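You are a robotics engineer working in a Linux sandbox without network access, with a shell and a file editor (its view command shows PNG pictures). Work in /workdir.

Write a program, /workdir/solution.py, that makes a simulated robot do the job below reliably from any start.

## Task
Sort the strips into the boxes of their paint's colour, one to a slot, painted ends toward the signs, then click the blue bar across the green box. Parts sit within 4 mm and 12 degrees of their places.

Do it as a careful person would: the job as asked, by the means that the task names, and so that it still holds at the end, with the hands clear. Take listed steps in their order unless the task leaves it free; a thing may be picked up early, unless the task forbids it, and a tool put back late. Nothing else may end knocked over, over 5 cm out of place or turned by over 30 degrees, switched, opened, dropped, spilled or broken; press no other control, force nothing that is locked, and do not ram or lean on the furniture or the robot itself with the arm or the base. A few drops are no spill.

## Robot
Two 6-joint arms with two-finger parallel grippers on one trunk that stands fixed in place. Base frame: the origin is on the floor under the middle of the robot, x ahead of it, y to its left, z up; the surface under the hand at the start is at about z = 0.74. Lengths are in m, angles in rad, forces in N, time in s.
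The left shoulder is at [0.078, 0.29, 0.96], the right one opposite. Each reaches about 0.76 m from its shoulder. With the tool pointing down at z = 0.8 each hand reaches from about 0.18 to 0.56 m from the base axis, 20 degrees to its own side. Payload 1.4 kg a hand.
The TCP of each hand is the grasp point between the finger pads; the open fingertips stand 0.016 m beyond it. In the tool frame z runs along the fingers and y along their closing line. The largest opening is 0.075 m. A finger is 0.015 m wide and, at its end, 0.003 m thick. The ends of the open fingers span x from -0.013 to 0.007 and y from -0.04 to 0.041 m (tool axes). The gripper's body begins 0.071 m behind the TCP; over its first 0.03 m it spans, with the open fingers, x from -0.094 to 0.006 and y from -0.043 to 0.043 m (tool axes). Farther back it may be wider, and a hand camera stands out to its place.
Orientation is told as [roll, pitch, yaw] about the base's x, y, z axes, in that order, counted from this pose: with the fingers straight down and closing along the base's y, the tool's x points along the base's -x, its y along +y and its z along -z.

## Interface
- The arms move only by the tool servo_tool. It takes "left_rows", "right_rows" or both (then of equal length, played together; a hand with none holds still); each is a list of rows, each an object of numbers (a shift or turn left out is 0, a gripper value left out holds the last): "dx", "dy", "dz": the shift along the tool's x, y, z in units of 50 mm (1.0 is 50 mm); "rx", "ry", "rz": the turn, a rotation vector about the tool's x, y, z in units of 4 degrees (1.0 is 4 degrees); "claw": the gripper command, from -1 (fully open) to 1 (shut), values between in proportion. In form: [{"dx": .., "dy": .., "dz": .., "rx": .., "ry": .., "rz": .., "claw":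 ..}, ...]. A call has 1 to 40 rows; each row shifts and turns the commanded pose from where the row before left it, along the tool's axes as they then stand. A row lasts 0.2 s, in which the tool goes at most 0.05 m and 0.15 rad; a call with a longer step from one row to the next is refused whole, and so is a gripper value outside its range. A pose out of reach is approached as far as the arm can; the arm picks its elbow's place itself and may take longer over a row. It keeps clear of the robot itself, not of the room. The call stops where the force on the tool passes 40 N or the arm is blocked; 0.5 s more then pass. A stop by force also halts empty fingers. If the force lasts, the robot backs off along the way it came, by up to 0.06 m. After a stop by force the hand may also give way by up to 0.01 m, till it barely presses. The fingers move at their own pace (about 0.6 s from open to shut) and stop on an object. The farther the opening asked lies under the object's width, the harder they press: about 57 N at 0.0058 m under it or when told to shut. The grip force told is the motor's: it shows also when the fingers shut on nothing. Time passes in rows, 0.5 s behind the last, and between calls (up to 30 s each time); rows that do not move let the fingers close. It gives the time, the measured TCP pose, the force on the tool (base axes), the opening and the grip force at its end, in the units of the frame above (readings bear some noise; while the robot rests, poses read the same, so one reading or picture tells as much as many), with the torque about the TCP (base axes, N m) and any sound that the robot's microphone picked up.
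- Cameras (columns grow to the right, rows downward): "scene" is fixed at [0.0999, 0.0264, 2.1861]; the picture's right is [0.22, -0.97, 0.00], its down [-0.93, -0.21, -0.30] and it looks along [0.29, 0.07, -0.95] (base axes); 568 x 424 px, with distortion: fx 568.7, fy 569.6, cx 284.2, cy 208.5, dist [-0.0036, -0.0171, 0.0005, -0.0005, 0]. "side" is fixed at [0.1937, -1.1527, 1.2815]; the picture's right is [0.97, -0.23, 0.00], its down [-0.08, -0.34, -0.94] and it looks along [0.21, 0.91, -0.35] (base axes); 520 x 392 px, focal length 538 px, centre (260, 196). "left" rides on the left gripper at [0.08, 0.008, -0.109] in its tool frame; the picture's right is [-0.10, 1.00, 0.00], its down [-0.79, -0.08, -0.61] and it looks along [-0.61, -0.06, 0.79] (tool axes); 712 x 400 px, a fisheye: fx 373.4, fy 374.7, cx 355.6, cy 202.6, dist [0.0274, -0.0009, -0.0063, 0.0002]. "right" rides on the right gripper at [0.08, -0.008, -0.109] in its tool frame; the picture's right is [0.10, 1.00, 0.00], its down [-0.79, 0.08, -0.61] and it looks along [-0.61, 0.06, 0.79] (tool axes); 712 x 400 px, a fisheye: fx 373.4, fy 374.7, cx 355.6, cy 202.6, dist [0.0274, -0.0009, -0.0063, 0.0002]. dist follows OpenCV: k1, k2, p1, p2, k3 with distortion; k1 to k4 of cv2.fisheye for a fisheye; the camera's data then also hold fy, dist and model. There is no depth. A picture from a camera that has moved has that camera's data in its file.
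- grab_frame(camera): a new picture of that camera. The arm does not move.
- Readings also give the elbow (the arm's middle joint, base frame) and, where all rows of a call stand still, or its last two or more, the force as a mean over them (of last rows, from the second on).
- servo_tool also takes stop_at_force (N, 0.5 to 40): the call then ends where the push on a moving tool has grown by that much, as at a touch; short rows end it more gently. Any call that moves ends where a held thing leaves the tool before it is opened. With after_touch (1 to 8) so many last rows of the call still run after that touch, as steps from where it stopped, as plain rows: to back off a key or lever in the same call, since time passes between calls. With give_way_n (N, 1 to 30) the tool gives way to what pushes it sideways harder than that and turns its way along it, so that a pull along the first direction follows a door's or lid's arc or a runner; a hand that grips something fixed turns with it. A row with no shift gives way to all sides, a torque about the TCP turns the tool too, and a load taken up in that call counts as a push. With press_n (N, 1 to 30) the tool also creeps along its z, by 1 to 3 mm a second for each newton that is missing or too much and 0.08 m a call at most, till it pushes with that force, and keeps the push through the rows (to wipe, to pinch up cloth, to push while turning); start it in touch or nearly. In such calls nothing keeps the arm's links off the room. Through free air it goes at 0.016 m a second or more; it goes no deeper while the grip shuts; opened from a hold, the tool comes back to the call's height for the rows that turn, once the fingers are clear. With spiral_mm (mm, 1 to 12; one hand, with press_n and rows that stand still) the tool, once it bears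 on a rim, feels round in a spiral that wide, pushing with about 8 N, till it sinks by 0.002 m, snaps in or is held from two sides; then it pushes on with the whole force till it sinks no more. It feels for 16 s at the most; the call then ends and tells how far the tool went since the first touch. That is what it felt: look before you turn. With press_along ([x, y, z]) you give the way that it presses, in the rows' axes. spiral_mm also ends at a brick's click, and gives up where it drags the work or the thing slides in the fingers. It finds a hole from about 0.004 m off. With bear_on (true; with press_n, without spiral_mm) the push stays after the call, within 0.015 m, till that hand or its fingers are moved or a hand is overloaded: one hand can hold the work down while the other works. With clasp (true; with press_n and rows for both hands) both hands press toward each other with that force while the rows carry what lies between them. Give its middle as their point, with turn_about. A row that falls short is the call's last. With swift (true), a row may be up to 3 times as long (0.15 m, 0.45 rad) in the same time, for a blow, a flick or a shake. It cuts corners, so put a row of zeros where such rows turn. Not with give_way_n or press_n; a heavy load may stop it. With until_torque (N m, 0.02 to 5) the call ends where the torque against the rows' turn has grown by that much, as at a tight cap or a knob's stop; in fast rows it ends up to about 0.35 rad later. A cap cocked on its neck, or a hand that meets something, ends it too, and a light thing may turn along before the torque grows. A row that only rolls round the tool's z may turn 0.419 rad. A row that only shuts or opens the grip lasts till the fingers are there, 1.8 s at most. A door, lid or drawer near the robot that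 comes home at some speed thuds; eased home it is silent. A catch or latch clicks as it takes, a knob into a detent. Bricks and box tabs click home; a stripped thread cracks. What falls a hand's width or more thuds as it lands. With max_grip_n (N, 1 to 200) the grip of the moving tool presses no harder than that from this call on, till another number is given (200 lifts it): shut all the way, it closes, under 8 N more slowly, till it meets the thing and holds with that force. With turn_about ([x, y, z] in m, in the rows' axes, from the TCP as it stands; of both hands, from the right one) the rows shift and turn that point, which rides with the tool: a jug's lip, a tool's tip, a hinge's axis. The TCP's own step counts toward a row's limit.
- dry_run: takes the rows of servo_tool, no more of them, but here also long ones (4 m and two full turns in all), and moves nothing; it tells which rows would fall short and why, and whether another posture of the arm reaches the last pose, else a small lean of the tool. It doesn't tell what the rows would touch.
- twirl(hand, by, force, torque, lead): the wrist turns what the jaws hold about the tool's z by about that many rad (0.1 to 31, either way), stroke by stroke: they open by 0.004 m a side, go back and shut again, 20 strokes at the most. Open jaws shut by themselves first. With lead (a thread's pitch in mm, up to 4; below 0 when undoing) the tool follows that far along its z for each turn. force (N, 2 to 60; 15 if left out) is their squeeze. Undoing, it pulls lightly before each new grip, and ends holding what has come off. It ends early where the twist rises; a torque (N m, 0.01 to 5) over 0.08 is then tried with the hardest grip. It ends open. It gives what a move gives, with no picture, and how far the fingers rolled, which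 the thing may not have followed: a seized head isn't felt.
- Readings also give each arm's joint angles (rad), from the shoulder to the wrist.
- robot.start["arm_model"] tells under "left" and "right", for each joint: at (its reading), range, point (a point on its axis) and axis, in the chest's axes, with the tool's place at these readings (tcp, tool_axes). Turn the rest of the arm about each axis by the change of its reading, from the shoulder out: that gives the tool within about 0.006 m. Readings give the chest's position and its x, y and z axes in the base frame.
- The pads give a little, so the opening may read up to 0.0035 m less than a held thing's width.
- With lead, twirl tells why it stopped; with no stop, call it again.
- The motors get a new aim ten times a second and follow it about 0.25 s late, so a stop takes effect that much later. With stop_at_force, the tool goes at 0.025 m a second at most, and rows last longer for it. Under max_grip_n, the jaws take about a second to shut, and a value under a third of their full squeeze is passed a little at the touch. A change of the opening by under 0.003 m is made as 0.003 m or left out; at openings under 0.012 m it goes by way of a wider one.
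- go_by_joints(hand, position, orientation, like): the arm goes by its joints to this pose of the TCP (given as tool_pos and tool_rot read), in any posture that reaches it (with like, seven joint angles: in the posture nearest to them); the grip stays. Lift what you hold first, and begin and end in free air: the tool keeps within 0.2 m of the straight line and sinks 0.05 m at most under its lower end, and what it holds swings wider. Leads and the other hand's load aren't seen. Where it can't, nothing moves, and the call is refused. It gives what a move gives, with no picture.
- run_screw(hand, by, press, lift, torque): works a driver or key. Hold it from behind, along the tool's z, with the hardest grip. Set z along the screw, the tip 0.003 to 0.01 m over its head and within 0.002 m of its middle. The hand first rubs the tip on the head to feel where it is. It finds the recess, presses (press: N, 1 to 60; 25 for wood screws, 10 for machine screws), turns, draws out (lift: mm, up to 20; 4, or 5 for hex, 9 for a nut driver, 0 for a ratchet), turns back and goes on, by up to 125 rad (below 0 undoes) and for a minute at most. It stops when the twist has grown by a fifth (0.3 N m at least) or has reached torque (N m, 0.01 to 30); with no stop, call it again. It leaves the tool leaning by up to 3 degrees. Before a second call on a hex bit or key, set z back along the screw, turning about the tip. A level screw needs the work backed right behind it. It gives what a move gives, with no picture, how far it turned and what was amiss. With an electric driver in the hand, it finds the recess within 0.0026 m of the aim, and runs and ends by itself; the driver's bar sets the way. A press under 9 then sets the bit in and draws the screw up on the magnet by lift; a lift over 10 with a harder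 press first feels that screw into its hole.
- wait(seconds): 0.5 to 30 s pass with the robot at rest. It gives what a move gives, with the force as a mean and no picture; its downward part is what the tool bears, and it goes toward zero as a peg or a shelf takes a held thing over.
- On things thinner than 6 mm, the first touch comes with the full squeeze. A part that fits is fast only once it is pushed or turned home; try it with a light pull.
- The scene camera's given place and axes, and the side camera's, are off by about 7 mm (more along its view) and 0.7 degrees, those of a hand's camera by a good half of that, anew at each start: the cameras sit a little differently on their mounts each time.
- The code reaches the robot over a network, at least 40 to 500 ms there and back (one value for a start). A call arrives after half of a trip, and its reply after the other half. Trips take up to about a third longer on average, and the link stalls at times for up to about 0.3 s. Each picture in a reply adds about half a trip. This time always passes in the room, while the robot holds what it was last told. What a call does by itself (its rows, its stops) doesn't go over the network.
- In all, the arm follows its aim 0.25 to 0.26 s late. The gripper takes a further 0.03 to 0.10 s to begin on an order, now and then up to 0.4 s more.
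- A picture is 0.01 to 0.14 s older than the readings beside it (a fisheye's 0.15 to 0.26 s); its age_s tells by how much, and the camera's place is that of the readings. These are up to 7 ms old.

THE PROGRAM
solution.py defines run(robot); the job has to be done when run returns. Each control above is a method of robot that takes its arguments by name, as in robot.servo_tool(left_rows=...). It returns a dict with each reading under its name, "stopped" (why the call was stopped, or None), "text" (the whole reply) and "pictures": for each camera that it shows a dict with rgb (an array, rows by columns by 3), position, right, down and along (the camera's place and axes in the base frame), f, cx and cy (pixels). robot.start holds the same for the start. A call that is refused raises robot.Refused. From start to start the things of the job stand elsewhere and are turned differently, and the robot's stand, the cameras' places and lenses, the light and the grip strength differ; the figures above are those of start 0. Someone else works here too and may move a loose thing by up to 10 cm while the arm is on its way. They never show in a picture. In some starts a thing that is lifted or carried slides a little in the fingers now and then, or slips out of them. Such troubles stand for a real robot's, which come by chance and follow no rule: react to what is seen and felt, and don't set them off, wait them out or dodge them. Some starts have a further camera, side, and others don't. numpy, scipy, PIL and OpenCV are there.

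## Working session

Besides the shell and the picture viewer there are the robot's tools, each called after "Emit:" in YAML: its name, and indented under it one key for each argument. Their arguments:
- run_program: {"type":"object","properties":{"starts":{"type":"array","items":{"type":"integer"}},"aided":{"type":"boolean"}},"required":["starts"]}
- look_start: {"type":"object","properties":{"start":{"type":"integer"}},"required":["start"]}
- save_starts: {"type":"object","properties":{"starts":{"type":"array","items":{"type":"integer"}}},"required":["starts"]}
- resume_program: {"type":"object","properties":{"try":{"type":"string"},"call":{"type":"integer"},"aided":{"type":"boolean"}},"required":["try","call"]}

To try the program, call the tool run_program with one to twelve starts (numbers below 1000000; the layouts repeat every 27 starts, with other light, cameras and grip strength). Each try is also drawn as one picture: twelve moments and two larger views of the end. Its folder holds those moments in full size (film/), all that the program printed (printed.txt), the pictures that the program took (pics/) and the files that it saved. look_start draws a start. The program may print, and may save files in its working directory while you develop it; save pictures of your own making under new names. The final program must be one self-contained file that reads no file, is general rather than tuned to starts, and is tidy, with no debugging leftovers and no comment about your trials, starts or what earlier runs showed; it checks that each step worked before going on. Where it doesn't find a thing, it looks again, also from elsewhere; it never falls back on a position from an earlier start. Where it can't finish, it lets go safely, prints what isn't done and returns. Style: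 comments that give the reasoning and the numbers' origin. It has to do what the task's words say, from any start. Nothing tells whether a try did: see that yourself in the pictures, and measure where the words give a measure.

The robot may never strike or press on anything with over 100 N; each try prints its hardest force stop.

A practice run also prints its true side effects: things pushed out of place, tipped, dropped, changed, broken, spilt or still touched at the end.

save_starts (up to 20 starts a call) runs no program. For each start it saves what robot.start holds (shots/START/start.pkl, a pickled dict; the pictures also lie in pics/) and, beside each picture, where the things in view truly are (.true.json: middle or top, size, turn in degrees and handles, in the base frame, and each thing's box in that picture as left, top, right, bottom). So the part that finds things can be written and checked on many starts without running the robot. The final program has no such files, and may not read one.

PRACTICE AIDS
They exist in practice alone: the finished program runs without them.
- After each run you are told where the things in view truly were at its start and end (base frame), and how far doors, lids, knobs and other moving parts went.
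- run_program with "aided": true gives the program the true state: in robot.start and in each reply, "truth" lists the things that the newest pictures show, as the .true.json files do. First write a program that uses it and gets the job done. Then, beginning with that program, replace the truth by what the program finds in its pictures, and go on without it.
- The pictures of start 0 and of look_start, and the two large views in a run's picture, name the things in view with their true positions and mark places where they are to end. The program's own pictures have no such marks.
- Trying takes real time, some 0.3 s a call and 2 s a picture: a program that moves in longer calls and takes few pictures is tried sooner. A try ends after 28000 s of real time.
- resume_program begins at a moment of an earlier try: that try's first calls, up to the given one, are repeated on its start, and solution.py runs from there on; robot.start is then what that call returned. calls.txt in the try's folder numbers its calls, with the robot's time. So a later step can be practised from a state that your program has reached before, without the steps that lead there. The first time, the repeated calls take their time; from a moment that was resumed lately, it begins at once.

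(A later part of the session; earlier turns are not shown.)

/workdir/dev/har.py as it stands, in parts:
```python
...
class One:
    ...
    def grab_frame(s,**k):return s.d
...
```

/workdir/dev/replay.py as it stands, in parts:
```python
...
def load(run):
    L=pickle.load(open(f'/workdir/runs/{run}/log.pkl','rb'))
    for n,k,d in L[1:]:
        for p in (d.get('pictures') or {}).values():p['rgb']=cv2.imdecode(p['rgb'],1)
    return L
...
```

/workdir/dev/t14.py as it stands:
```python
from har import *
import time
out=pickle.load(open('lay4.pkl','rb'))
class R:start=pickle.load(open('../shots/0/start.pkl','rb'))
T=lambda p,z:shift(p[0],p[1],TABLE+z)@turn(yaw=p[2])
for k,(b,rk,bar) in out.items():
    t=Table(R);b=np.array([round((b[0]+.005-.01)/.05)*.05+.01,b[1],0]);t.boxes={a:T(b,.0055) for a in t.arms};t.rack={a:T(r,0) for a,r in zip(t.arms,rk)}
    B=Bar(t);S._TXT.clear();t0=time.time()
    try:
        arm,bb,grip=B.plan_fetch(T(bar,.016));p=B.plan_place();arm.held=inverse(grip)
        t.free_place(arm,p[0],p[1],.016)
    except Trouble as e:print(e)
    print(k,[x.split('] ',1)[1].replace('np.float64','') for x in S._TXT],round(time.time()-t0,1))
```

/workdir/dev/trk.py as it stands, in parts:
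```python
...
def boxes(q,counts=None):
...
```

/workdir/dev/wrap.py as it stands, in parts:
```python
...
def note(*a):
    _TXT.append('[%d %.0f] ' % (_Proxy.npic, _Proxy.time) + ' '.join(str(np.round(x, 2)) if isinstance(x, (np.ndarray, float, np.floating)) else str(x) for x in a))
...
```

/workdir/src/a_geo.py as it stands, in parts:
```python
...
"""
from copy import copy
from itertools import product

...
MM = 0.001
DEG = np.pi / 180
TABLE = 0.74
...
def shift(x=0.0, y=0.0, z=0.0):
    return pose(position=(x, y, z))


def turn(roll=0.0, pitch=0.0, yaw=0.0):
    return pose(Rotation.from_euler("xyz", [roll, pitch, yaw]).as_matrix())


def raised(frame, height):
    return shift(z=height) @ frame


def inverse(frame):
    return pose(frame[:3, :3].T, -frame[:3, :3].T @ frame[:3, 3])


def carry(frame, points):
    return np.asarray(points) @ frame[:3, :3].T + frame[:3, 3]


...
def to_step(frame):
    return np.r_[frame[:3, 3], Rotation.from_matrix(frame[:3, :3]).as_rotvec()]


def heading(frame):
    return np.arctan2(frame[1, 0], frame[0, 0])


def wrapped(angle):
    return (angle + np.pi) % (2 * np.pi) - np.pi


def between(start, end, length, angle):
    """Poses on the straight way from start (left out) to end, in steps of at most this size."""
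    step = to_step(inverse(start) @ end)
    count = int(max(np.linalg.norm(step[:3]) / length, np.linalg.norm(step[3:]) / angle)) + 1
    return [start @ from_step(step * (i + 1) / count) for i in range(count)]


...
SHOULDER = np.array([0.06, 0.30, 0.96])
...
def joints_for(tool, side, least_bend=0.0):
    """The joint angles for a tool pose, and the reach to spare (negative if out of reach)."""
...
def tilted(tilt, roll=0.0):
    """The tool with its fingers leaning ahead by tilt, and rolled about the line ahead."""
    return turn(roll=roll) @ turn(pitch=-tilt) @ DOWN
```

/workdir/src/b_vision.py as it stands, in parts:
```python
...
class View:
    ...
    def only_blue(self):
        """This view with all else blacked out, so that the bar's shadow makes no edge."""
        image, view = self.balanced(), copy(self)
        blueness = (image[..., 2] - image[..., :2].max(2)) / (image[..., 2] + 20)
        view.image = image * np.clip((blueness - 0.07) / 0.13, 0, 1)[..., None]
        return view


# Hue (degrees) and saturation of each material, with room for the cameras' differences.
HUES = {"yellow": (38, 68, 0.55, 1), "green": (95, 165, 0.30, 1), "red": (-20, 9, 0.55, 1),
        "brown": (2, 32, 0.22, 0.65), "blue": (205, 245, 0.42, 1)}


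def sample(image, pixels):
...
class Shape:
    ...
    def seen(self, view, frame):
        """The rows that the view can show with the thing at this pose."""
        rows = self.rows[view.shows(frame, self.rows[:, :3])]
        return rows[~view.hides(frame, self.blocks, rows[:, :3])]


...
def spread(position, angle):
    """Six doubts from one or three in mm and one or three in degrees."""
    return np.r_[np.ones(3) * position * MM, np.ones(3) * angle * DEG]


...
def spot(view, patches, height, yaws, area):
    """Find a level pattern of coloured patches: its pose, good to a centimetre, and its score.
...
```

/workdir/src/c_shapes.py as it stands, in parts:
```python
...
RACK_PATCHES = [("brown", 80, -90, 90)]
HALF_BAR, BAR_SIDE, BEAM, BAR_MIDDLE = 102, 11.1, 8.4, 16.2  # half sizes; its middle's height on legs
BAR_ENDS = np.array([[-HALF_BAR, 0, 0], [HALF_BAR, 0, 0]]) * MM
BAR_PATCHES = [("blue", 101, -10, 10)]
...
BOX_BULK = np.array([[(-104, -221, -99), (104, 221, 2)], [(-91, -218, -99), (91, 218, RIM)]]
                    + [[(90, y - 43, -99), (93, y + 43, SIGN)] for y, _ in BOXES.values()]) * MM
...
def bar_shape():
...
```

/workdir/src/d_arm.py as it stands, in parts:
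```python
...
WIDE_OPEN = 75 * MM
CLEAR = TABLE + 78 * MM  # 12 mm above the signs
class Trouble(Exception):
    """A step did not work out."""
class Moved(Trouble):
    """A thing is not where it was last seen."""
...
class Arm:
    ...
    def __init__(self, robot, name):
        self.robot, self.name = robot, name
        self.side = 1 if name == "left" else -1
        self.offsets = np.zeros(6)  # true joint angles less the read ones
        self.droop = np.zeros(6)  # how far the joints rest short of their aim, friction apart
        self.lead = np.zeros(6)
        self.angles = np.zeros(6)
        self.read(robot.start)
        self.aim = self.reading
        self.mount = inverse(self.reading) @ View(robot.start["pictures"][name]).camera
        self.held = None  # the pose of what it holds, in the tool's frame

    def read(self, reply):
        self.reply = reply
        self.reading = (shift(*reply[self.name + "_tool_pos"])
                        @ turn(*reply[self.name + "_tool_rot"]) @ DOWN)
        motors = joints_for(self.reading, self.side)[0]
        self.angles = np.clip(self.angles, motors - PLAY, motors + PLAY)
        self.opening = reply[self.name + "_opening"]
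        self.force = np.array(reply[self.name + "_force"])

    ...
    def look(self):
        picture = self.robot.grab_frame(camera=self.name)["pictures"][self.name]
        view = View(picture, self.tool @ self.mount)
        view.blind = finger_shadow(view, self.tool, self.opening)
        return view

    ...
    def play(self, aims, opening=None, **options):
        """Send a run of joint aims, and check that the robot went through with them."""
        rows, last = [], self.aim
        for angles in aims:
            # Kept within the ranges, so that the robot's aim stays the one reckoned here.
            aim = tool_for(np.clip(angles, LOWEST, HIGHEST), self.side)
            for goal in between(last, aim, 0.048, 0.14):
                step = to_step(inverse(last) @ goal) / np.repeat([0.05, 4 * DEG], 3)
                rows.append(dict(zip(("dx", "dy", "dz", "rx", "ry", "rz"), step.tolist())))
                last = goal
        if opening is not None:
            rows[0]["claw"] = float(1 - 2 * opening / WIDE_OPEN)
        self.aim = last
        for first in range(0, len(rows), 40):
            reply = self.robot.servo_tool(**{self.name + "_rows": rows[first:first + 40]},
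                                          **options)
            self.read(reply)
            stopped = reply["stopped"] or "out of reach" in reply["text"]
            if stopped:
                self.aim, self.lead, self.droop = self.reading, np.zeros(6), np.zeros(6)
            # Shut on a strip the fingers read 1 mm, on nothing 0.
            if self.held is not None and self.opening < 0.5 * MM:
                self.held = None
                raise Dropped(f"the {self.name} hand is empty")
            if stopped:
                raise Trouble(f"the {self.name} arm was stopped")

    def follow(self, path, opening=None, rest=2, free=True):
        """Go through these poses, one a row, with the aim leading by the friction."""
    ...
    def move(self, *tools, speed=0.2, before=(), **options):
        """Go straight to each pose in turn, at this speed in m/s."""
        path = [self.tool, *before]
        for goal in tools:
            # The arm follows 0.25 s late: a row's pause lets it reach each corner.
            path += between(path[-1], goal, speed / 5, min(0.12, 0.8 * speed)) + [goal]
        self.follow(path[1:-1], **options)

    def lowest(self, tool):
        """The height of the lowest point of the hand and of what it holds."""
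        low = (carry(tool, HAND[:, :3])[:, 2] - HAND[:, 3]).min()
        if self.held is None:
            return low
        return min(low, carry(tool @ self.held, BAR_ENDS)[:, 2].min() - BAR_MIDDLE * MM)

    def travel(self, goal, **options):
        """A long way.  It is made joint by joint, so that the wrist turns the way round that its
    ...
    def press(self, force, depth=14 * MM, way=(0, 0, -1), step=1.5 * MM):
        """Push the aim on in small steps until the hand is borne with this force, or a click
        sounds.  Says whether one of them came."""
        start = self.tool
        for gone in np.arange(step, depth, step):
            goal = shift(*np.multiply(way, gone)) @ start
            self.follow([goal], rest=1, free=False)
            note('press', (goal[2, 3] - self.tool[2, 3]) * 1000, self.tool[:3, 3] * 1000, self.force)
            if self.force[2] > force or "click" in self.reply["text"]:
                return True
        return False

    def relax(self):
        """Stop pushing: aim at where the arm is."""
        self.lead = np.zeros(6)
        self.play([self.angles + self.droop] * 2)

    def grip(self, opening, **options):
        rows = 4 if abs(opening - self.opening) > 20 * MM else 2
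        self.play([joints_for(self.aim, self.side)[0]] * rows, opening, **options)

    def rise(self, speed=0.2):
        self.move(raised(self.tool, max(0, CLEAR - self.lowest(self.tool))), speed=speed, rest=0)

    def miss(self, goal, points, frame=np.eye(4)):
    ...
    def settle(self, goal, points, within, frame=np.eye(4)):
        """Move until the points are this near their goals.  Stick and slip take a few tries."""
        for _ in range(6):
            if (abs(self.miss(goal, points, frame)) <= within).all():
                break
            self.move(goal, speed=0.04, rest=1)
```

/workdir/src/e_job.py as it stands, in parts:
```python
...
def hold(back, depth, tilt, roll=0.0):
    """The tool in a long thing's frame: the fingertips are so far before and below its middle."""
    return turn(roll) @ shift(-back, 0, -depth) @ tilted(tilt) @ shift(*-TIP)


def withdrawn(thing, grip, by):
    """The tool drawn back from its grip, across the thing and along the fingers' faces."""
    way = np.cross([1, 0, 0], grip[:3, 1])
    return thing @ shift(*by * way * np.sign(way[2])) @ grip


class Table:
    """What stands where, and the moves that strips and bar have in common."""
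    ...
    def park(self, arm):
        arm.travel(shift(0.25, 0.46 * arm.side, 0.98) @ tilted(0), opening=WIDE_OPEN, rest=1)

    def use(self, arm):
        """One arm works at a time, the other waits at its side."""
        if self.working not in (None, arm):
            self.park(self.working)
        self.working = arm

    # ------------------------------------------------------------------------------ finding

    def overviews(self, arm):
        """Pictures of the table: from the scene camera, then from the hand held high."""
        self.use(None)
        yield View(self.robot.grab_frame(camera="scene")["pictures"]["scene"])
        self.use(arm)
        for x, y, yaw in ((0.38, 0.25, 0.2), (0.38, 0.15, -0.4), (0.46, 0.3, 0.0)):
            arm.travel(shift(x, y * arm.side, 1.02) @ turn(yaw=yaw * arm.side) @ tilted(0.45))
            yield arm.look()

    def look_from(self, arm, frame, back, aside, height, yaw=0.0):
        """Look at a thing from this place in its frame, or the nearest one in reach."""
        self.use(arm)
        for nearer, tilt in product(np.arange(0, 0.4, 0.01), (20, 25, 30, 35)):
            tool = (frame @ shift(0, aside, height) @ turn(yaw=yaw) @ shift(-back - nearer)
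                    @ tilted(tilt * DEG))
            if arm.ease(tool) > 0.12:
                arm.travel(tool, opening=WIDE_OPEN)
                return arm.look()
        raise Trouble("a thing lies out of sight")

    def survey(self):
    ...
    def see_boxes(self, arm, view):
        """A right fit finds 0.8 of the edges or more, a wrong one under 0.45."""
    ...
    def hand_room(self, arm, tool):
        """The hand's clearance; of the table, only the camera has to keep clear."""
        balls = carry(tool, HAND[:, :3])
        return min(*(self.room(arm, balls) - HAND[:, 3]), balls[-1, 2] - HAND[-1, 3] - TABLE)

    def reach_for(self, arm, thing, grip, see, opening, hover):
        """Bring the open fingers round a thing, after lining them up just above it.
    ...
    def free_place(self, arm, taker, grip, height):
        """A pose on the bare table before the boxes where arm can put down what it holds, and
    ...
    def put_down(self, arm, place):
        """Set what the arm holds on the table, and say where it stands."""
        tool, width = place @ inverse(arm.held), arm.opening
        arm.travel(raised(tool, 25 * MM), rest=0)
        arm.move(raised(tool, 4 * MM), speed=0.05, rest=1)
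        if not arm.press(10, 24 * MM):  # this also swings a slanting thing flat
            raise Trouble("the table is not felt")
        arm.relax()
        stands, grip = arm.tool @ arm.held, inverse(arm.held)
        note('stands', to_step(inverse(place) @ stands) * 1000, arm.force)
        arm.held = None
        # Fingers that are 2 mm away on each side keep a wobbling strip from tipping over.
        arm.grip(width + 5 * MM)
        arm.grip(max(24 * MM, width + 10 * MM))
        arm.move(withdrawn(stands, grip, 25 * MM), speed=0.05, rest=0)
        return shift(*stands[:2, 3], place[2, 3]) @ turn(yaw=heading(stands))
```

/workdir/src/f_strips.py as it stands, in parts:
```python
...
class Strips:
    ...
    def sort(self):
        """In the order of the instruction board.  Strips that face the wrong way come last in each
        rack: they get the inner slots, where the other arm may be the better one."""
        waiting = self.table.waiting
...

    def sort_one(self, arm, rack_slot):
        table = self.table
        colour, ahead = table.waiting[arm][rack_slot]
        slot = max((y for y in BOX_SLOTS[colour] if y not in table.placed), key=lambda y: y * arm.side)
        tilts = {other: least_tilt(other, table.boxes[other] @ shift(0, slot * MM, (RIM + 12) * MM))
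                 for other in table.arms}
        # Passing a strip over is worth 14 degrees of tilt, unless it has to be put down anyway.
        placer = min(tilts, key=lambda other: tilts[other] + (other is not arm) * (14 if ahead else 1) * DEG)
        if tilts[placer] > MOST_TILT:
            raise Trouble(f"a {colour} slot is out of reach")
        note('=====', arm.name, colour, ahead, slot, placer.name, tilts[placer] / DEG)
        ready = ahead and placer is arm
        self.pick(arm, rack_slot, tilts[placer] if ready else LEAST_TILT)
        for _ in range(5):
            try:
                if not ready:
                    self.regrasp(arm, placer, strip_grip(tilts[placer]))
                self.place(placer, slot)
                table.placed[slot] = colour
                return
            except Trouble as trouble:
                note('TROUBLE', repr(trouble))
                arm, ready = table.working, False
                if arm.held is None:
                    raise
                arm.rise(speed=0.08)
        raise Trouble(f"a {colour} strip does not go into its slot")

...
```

View /workdir/v/a.png

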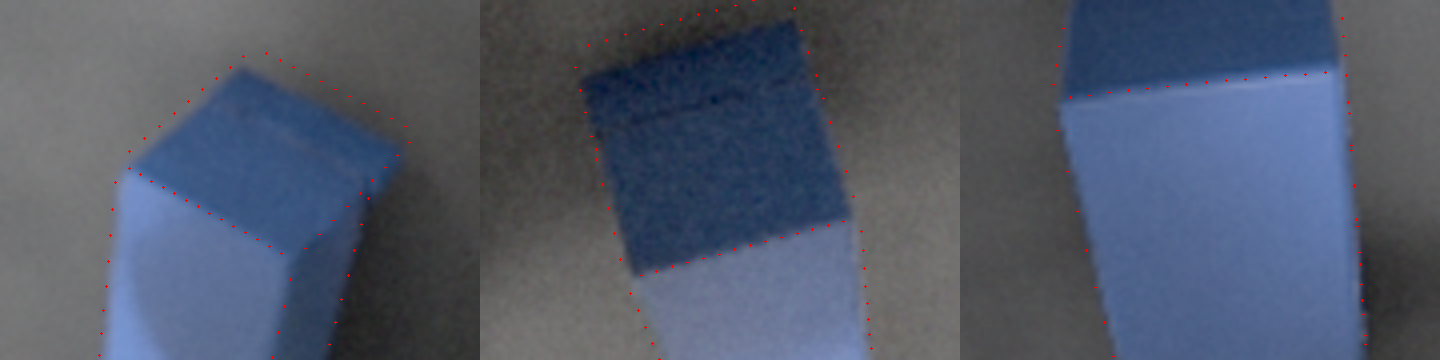

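```bash
cd /workdir; python - <<'E'
def sub(path, a, b):
    s=open(path).read(); assert s.count(a)>=1,(path,a); open(path,'w').write(s.replace(a,b))
sub('src/c_shapes.py',"HALF_BAR, BAR_SIDE, BEAM, BAR_MIDDLE = 102, 11.1, 8.4, 16.2  # half sizes; its middle's height on legs\n",
"HALF_BAR, BAR_SIDE, BEAM = 102.2, 11, 8  # the beam's half length, width and height\nBAR_MIDDLE, BAR_SEAT = 16, 36.3  # height of the beam's middle on its legs, and in the notches\n")
p='src/d_arm.py'
sub(p,'''        self.held = None  # the pose of what it holds, in the tool's frame
''','''        self.held = None  # the pose of what it holds, in the tool's frame
        self.snapped = False  # whether a snap has been heard since this was last cleared
''')
sub(p,'''    def read(self, reply):
        self.reply = reply
''','''    def listen(self, reply):
        self.snapped |= any(sound in str(reply.get("heard")) for sound in ("snap", "click"))
        return reply

    def read(self, reply):
        self.reply = reply
''')
sub(p,'''        picture = self.robot.grab_frame(camera=self.name)["pictures"][self.name]
''','''        picture = self.listen(self.robot.grab_frame(camera=self.name))["pictures"][self.name]
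''')
sub(p,'''            self.read(reply)
            stopped''','''            self.read(self.listen(reply))
            stopped''')
sub(p,'''or "click" in self.reply["text"]:''','''or self.snapped:''')
sub(p,'''        """Push the aim on in small steps until the hand is borne with this force, or a click
        sounds.  Says whether one of them came."""
        start = self.tool
''','''        """Push the aim on in small steps until the hand is borne with this force, or a snap
        sounds.  Says whether one of them came."""
        start = self.tool
''')
p='src/a_geo.py'
sub(p,'''def wrapped(angle):
    return (angle + np.pi) % (2 * np.pi) - np.pi
''','''def levelled(frame):
    return shift(*frame[:3, 3]) @ turn(yaw=heading(frame))
''')
E
grep -n "wrapped" src/*.py
cat > src/g_bar.py <<'E'


# ---------------------------------------------------------------------------------- the bar

BAR_OPENING = 35 * MM  # 4 mm to each side of the beam's diagonal


def bar_grip(back, tilt, roll=0.0, aside=0.0):
    """The fingertips go 6 mm past the beam's middle, or until the lower one is 1 mm above the
    table.  With the hand moved aside, the lower finger needs less room."""
    lower = BAR_OPENING / 2 + 2.5 * MM - aside
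    depth = min(6 * MM, ((BAR_MIDDLE - 1) * MM - lower * abs(np.sin(roll))) / np.cos(roll))
    return hold(back, depth, tilt, roll) @ shift(y=np.sign(roll) * aside)


class Bar:
    def __init__(self, table):
        self.table = table
        self.pose = None  # where it was last seen standing
        self.failed = []  # fetching plans that did not work out

    def fit(self):
        """The bar lies at the edge of the reach, so it is first brought to a better place."""
        table = self.table
        placer, grip, roll = self.plan_place()
        for _ in range(8):
            try:
                if table.working is None or table.working.held is None:
                    self.fetch()
                arm = table.working
                self.pose = table.put_down(arm, table.free_place(arm, placer, grip, BAR_MIDDLE * MM))
                self.take(placer, self.pose, grip)
                return self.place(placer, roll)
            except Trouble as trouble:
                note('TROUBLE', repr(trouble))
                last = trouble
                table.back_off()
        raise last

    def see(self, view, guess, doubt):
        bar, share = fit(view.only_blue(), bar_shape(), guess, doubt)
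        note('bar', share, to_step(inverse(guess) @ bar) * 1000, bar[:3, 3] * 1000)
        return bar, share

    def see_standing(self, arm, view, guess, doubt=spread([5, 5, 2], [0.01, 0.6, 2])):
        """A sign may hide the bar; the last look then has to do."""
        view.screens = [(self.table.boxes[arm], BOX_BULK + np.array([[-2], [2]]) * MM)]
        if len(bar_shape().seen(view, guess)) < 50:
            return guess
        bar, share = self.see(view, levelled(guess), doubt)
        if share < 0.6:
            self.pose = None
            raise Moved("the bar is not where it was")
        self.pose = bar
        return bar

    def find(self):
        table, yaws = self.table, np.arange(0, 180, 2) * DEG
        for overview in (view for arm in table.arms for view in table.overviews(arm)):
            bar, score = spot(overview, BAR_PATCHES, 20, yaws, (0.15, 0.95, -0.7, 0.8))
            note('spot', bar[:3, 3] * 1000, heading(bar) / DEG, score)
            if score < 0.1:
                continue
            x, y = bar[:2, 3]
            arm = table.arms[int(y < 0)]
            bearing = np.arctan2(y - SHOULDER[1] * arm.side, x - SHOULDER[0])
            view = table.look_from(arm, shift(x, y, TABLE) @ turn(yaw=bearing), 0.03, 0, 0.15)
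            bar, score = spot(view, BAR_PATCHES, 20, yaws, (x - 0.2, x + 0.2, y - 0.2, y + 0.2))
            note('spot', bar[:3, 3] * 1000, heading(bar) / DEG, score)
            with suppress(Moved):
                # From this far the table's height tells the range better than the bar's width.
                return self.see_standing(arm, view, raised(bar, BAR_MIDDLE * MM),
                                         spread([12, 8, 0.1], [0.01, 0.3, 3]))
        raise Trouble("the bar is not found")

    def plan_fetch(self, bar):
        """The arm and grip that reach the bar and keep clear of the signs, with little roll.

        In the merit, 1 mm of room short of 12 counts as 8 degrees of roll, and 1 mm of reach
        short of 5 as 4 degrees.
        """
        table, best = self.table, (None, -np.inf)
        for plan in product(sorted(range(-50, 51, 2), key=abs), table.arms, (0, np.pi),
                            (30, 45, 60, 70, 80, 88), (4, 12, 20, 26, 30, 33, 36, 39), (0, 5)):
            roll, arm, yaw, back, tilt, aside = plan
            merit = -abs(roll) - back / 8 - abs(tilt - 20) / 3 - 2 * aside
            if merit <= best[1] or (aside and abs(roll) < 24):
                continue
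            facing = levelled(bar) @ turn(yaw=yaw)
            grip = bar_grip(back * MM, tilt * DEG, roll * DEG, aside * MM)
            tool = facing @ grip
            ease = arm.ease(tool)
            if ease > -0.03:
                room = min(table.hand_room(arm, withdrawn(facing, grip, by)) for by in (0, 0.02))
                merit -= 8 * max(0, 12 - room / MM) + 400 * max(0, 0.05 - ease)
                merit -= 30 * sum(abs(tool - other)[:3, :3].max() < 0.12 for other in self.failed)
                if merit > best[1]:
                    best = ((arm, facing, grip), merit, (arm.name, back, tilt, roll, aside, round(room * 1000), round(ease, 2)))
        note('plan', best[1:])
        if best[0] is None:
            raise Trouble("the bar lies out of reach")
        return best[0]

    def fetch(self):
        arm, bar, grip = self.plan_fetch(self.find() if self.pose is None else self.pose)
        try:
            self.take(arm, bar, grip)
        except Trouble as trouble:
            if not isinstance(trouble, Moved):
                self.failed.append(bar @ grip)
            raise
        # Nearer the shoulder, and with no sign in the way, the camera shows how it is held.
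        inward = SHOULDER * [1, arm.side, 1] - arm.tool[:3, 3]
        arm.travel(shift(*0.2 * inward[:2], 0.08) @ arm.tool)
        self.see_held(arm, arm.look(), spread([4, 2, 2], [4, 2, 2]))

    def take(self, arm, bar, grip):
        """Take the bar from the table.  A rolled hand holds the beam by two opposite edges, which
        lie so low that the lower finger has to feel for the table."""
        bar, _ = self.table.reach_for(arm, bar, raised(grip, 3 * MM), partial(self.see_standing, arm),
                                      BAR_OPENING, 20 * MM)
        if abs(grip[2, 1]) > np.sin(15 * DEG):
            arm.press(5, 14 * MM, (bar @ grip - withdrawn(bar, grip, 1))[:3, 3])
            bar = self.see_standing(arm, arm.look(), bar)
        self.pose = None
        # If the upper finger misses its edge, the lower one only nudges the bar by 4 mm.
        arm.grip(18.5 * MM, rest=4)
        note('shut', arm.opening * 1000, arm.reply[arm.name + '_grasp_force'])
        if arm.opening < 20 * MM:
            arm.grip(BAR_OPENING)
            raise Trouble("the fingers have missed the bar")
        arm.held = inverse(arm.tool) @ bar
        arm.held[1, 3] = 0  # the fingers centre it
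        arm.grip(0)
        arm.move(raised(arm.tool, 15 * MM), speed=0.05, rest=0)

    def see_held(self, arm, view, doubt):
        guess = arm.tool @ arm.held
        if arm.opening < 22.5 * MM:  # the beam lies flat against the pads
            guess = guess @ turn(roll=np.arcsin(arm.held[1, 2]) * np.sign(arm.held[1, 1]))
        note('flat', (inverse(arm.tool) @ guess)[1, 2], arm.opening * 1000)
        for widen in (1, 4):
            bar, share = self.see(view, guess, widen * doubt)
            if share > 0.6:
                arm.held = inverse(arm.tool) @ bar
                return
        raise Trouble("the bar has moved in the fingers")

    def seat(self, arm):
        return self.table.boxes[arm] @ shift(z=BAR_SEAT * MM) @ turn(yaw=-arm.side * np.pi / 2)

    def plan_place(self):
        """The arm, grip and roll with which the bar reaches its notches most nearly level."""
        options = []
        for arm, back, tilt, roll in product(self.table.arms, (40, 55, 70), (22, 30, 36), range(-24, 25, 2)):
            tool = self.seat(arm) @ turn(roll * DEG) @ bar_grip(back * MM, tilt * DEG)
            ease = min(arm.ease(tool), arm.ease(raised(tool, 0.02)))
            if ease > 0.01:
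                cost = abs(roll) + back / 15 + tilt / 8 - arm.side - 10 * min(ease, 0.3)
                options.append((cost, arm, back, tilt, roll, ease))
        if not options:
            raise Trouble("the notches are out of reach")
        _, arm, back, tilt, roll, ease = min(options, key=lambda option: option[0])
        note('place plan', arm.name, back, tilt, roll, ease)
        return arm, bar_grip(back * MM, tilt * DEG), roll * DEG

    def place(self, arm, roll):
        """Lay the bar into the green box's notches and press it until it snaps.

        Its legs straddle the box with 1 mm of play.  So the near leg goes down first, clear of its
        wall, and is brought up against it.  A bar that then rests on the rim is slid into the
        notches under a light push.
        """
        table = self.table

        def at(x, height, slope=2.5 * DEG, near=0.0, far=0.0):
            """The tool with the bar's near end this far along and above its seat, and its ends
            this far to the side."""
            end = shift(-HALF_BAR * MM)
            return (self.seat(arm) @ shift(x * MM, near * MM, height * MM) @ end
                    @ turn(roll, -slope, (far - near) / HALF_BAR / 2) @ inverse(end) @ inverse(arm.held))

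        def look():
            """How far the bar's ends lie from their seats, in mm."""
            view = arm.look()
            self.see_held(arm, view, spread([2, 1, 1], [2, 1, 1]))
            view.hide_blue()
            table.see_boxes(arm, view)
            off = (carry(inverse(self.seat(arm)) @ arm.tool @ arm.held, BAR_ENDS) - BAR_ENDS) / MM
            note('off', off.ravel(), arm.force)
            return off

        arm.snapped = False
        arm.travel(at(0, 45), rest=0)
        for x in (-2.5, -1, -4):
            arm.move(at(0, 28), speed=0.05)
            look()
            arm.move(at(x, 20), speed=0.04)
            arm.settle(at(x, 20), carry(arm.held, BAR_ENDS), np.array([1.3, 2, 3]) * MM, self.seat(arm))
            look()
            arm.move(at(x, 6), at(x + 4.5, 6), at(x + 4, 3, 0), speed=0.02, free=False)
            for _ in range(4):
                arm.press(6, 14 * MM, step=2 * MM)
                off = look()
                if abs(off[:, 1]).max() < 1.5 or arm.snapped:
                    break
                pushing = raised(arm.tool, -4 * MM)
                beyond = at(1, off[:, 2].mean() - 5, 0, *np.clip(-2 * off[:, 1], -2.5, 2.5))
                arm.follow(between(pushing, beyond, 1 * MM, 0.004), free=False)
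            if off[:, 2].max() < 5 and not arm.snapped:
                arm.press(28, 26 * MM, step=2 * MM)
            arm.relax()
            if arm.snapped:
                arm.held = None
                arm.grip(BAR_OPENING)
                arm.move(raised(arm.tool, 30 * MM), speed=0.05, rest=0)
                return
            arm.move(raised(arm.tool, 18 * MM), speed=0.03, rest=0)
        raise Trouble("the bar does not snap in")
E
python - <<'E'
def sub(path, a, b):
    s=open(path).read(); assert s.count(a)>=1,(path,a); open(path,'w').write(s.replace(a,b))
sub('src/a_geo.py','from copy import copy\n','from contextlib import suppress\nfrom copy import copy\nfrom functools import partial\n')
sub('src/b_vision.py','''        return view


# Hue''','''        return view

    def hide_blue(self):
        """Pass over what the bar covers."""
        self.blind |= cv2.dilate(self.only_blue().image.max(2), np.ones((5, 5))) > 10


# Hue''')
sub('src/d_arm.py','''    def grip(self, opening, **options):
        rows = 4 if abs(opening - self.opening) > 20 * MM else 2
        self.play([joints_for(self.aim, self.side)[0]] * rows, opening, **options)
''','''    def grip(self, opening, rest=2):
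        rows = 4 if abs(opening - self.opening) > 20 * MM else rest
        self.play([joints_for(self.aim, self.side)[0]] * rows, opening)
''')
sub('src/d_arm.py','''        self.read(robot.start)
        self.aim''','''        self.snapped = False  # whether a snap has been heard since this was last cleared
        self.read(robot.start)
        self.aim''')
sub('src/d_arm.py','''tool's frame
        self.snapped = False  # whether a snap has been heard since this was last cleared
''','''tool's frame
''')
sub('src/e_job.py','''    # ------------------------------------------------------------------------------ finding
''','''    def back_off(self):
        """After a step that went wrong: straight up, slowly."""
        if self.working is not None:
            with suppress(Trouble):
                self.working.rise(speed=0.06)

    # ------------------------------------------------------------------------------ finding
''')
sub('src/e_job.py','''        arm.travel(shift(0.25, 0.46 * arm.side, 0.98) @ tilted(0), opening=WIDE_OPEN, rest=1)
''','''        arm.rise()
        arm.travel(shift(0.25, 0.46 * arm.side, 0.98) @ tilted(0), opening=WIDE_OPEN, rest=1)
''')
sub('src/e_job.py','''            if arm.ease(tool) > 0.12:
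''','''            if arm.ease(tool) > 0.12:
                arm.rise()
''')
sub('src/d_arm.py','''        self.move(raised(self.tool, max(0, CLEAR - self.lowest(self.tool))), speed=speed, rest=0)
''','''        """Go straight up, clear of the signs."""
        if self.lowest(self.tool) < CLEAR - 5 * MM:
            self.move(raised(self.tool, CLEAR - self.lowest(self.tool)), speed=speed, rest=0)
''')
sub('src/e_job.py','''        self.use(arm)
        arm.travel(raised(withdrawn''','''        self.use(arm)
        arm.rise()
        arm.travel(raised(withdrawn''')
sub('src/e_job.py',"        return shift(*stands[:2, 3], place[2, 3]) @ turn(yaw=heading(stands))","        return raised(levelled(stands), place[2, 3] - stands[2, 3])")
sub('src/f_strips.py','arm.rise(speed=0.08)','table.back_off()')
E
cat > dev/t_bar.py <<'E'


def run(robot):
    table = Table(robot)
    table.survey()
    Bar(table).fit()
    table.use(None)
E
cat > dev/t_run.py <<'E'


def run(robot):
    table = Table(robot)
    table.survey()
    Strips(table).sort()
    Bar(table).fit()
    table.use(None)
E
./build.sh dev/t_bar.py; cd dev; python - <<'E'
import pickle,numpy as np
o=pickle.load(open('lay4.pkl','rb'))
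for k,b,bar in((1,(.561,.15),(.787,.381,40)),(19,(.51,-.05),(.662,.035,100)),(10,(.561,0),(.70,-.016,90.5)),(3,(.51,-.05),(.692,.221,87)),(5,(.51,.1),(.726,.489,118)),(0,(.51,.05),(.688,.30,42))):
    o[k]=(np.r_[b,0],o[k][1],np.r_[bar[:2],np.radians(bar[2])])
pickle.dump(o,open('lay4.pkl','wb'))
E
python t14.py | cut -d'"' -f1,2
```

```text
0 ["plan (-14.083333333333332, ('left', 30, 33, -6, 0, 17, (0.09)))
1 ["plan ((-63.705349290421864), ('left', 60, 26, -48, 0, 11, (0.05)))
2 ["plan (-35.75, ('left', 30, 20, 32, 0, 64, (0.06)))
3 ["plan ((-30.894019679316386), ('left', 30, 20, 26, 0, 37, (0.05)))
4 ["plan ((-77.5125844312227), ('left', 80, 33, 12, 0, 6, (0.04)))
5 ["plan ((-43.15758418169713), ('left', 30, 20, 38, 0, 70, (0.05)))
6 ["plan (-21.333333333333332, ('left', 88, 33, -6, 0, 17, (0.08)))
7 ["plan (-15.333333333333332, ('left', 80, 36, 0, 0, 18, (0.08)))
8 ["plan (-19.625, ('left', 45, 20, -14, 0, 15, (0.05)))
9 ["plan (-23.75, ('left', 30, 20, -20, 0, 23, (0.09)))
10 ["plan ((-180.41194624307923), ('right', 60, 36, -34, 5, -3, (0.06)))
11 ["plan (-3.75, ('left', 30, 20, 0, 0, 46, (0.37)))
12 ["plan (-5.75, ('left', 30, 26, 0, 0, 30, (0.17)))
13 ["plan (-19.833333333333332, ('left', 60, 39, 6, 0, 34, (0.07)))
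14 ["plan ((-26.176137190070595), ('left', 88, 39, 8, 0, 12, (0.05)))
15 ["plan (-36.75, ('left', 70, 20, -28, 0, 13, (0.06)))
16 ["plan (-30.0, ('left', 80, 26, -18, 0, 15, (0.07)))
17 ["plan (-19.75, ('left', 30, 20, -16, 0, 20, (0.07)))
18 ["plan (-50.333333333333336, ('left', 88, 30, -36, 0, 12, (0.05)))
19 ["plan ((-157.2073172955753), ('right', 88, 39, -32, 5, 2, (0.02)))
20 ["plan (-32.083333333333336, ('left', 30, 39, 22, 0, 24, (0.05)))
21 ["plan (-39.333333333333336, ('left', 88, 39, -22, 0, 28, (0.05)))
22 ["plan (-31.958333333333332, ('left', 45, 33, -22, 0, 13, (0.07)))
23 ["plan (-45.625, ('left', 45, 20, 40, 0, 14, (0.05)))
24 ["plan (-9.958333333333332, ('left', 45, 33, 0, 0, 17, (0.07)))
25 ["plan ((-37.012560723086835), ('left', 70, 33, -20, 0, 12, (0.04)))
26 ["plan (-27.5, ('left', 60, 26, -18, 0, 14, (0.09)))
```

```bash
cd /workdir; ls; wc -l src/*.py dev/t_run.py dev/t_bar.py; cat build.sh; cat dev/t_run.py; cat dev/t_bar.py
```

```text
build.sh
dev
old
pics
runs
shots
solution.py
src
start0
tools.py
v
  126 src/a_geo.py
  292 src/b_vision.py
  179 src/c_shapes.py
  186 src/d_arm.py
  248 src/e_job.py
  210 src/f_strips.py
  219 src/g_bar.py
    8 dev/t_run.py
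    7 dev/t_bar.py
 1475 total
#!/bin/bash
# build.sh [extra files]: the source parts plus the logging wrapper
cd /workdir; cat src/[a-z]_*.py "$@" dev/wrap.py > solution.py; python -c "import solution"


def run(robot):
    table = Table(robot)
    table.survey()
    Strips(table).sort()
    Bar(table).fit()
    table.use(None)


def run(robot):
    table = Table(robot)
    table.survey()
    Bar(table).fit()
    table.use(None)
```

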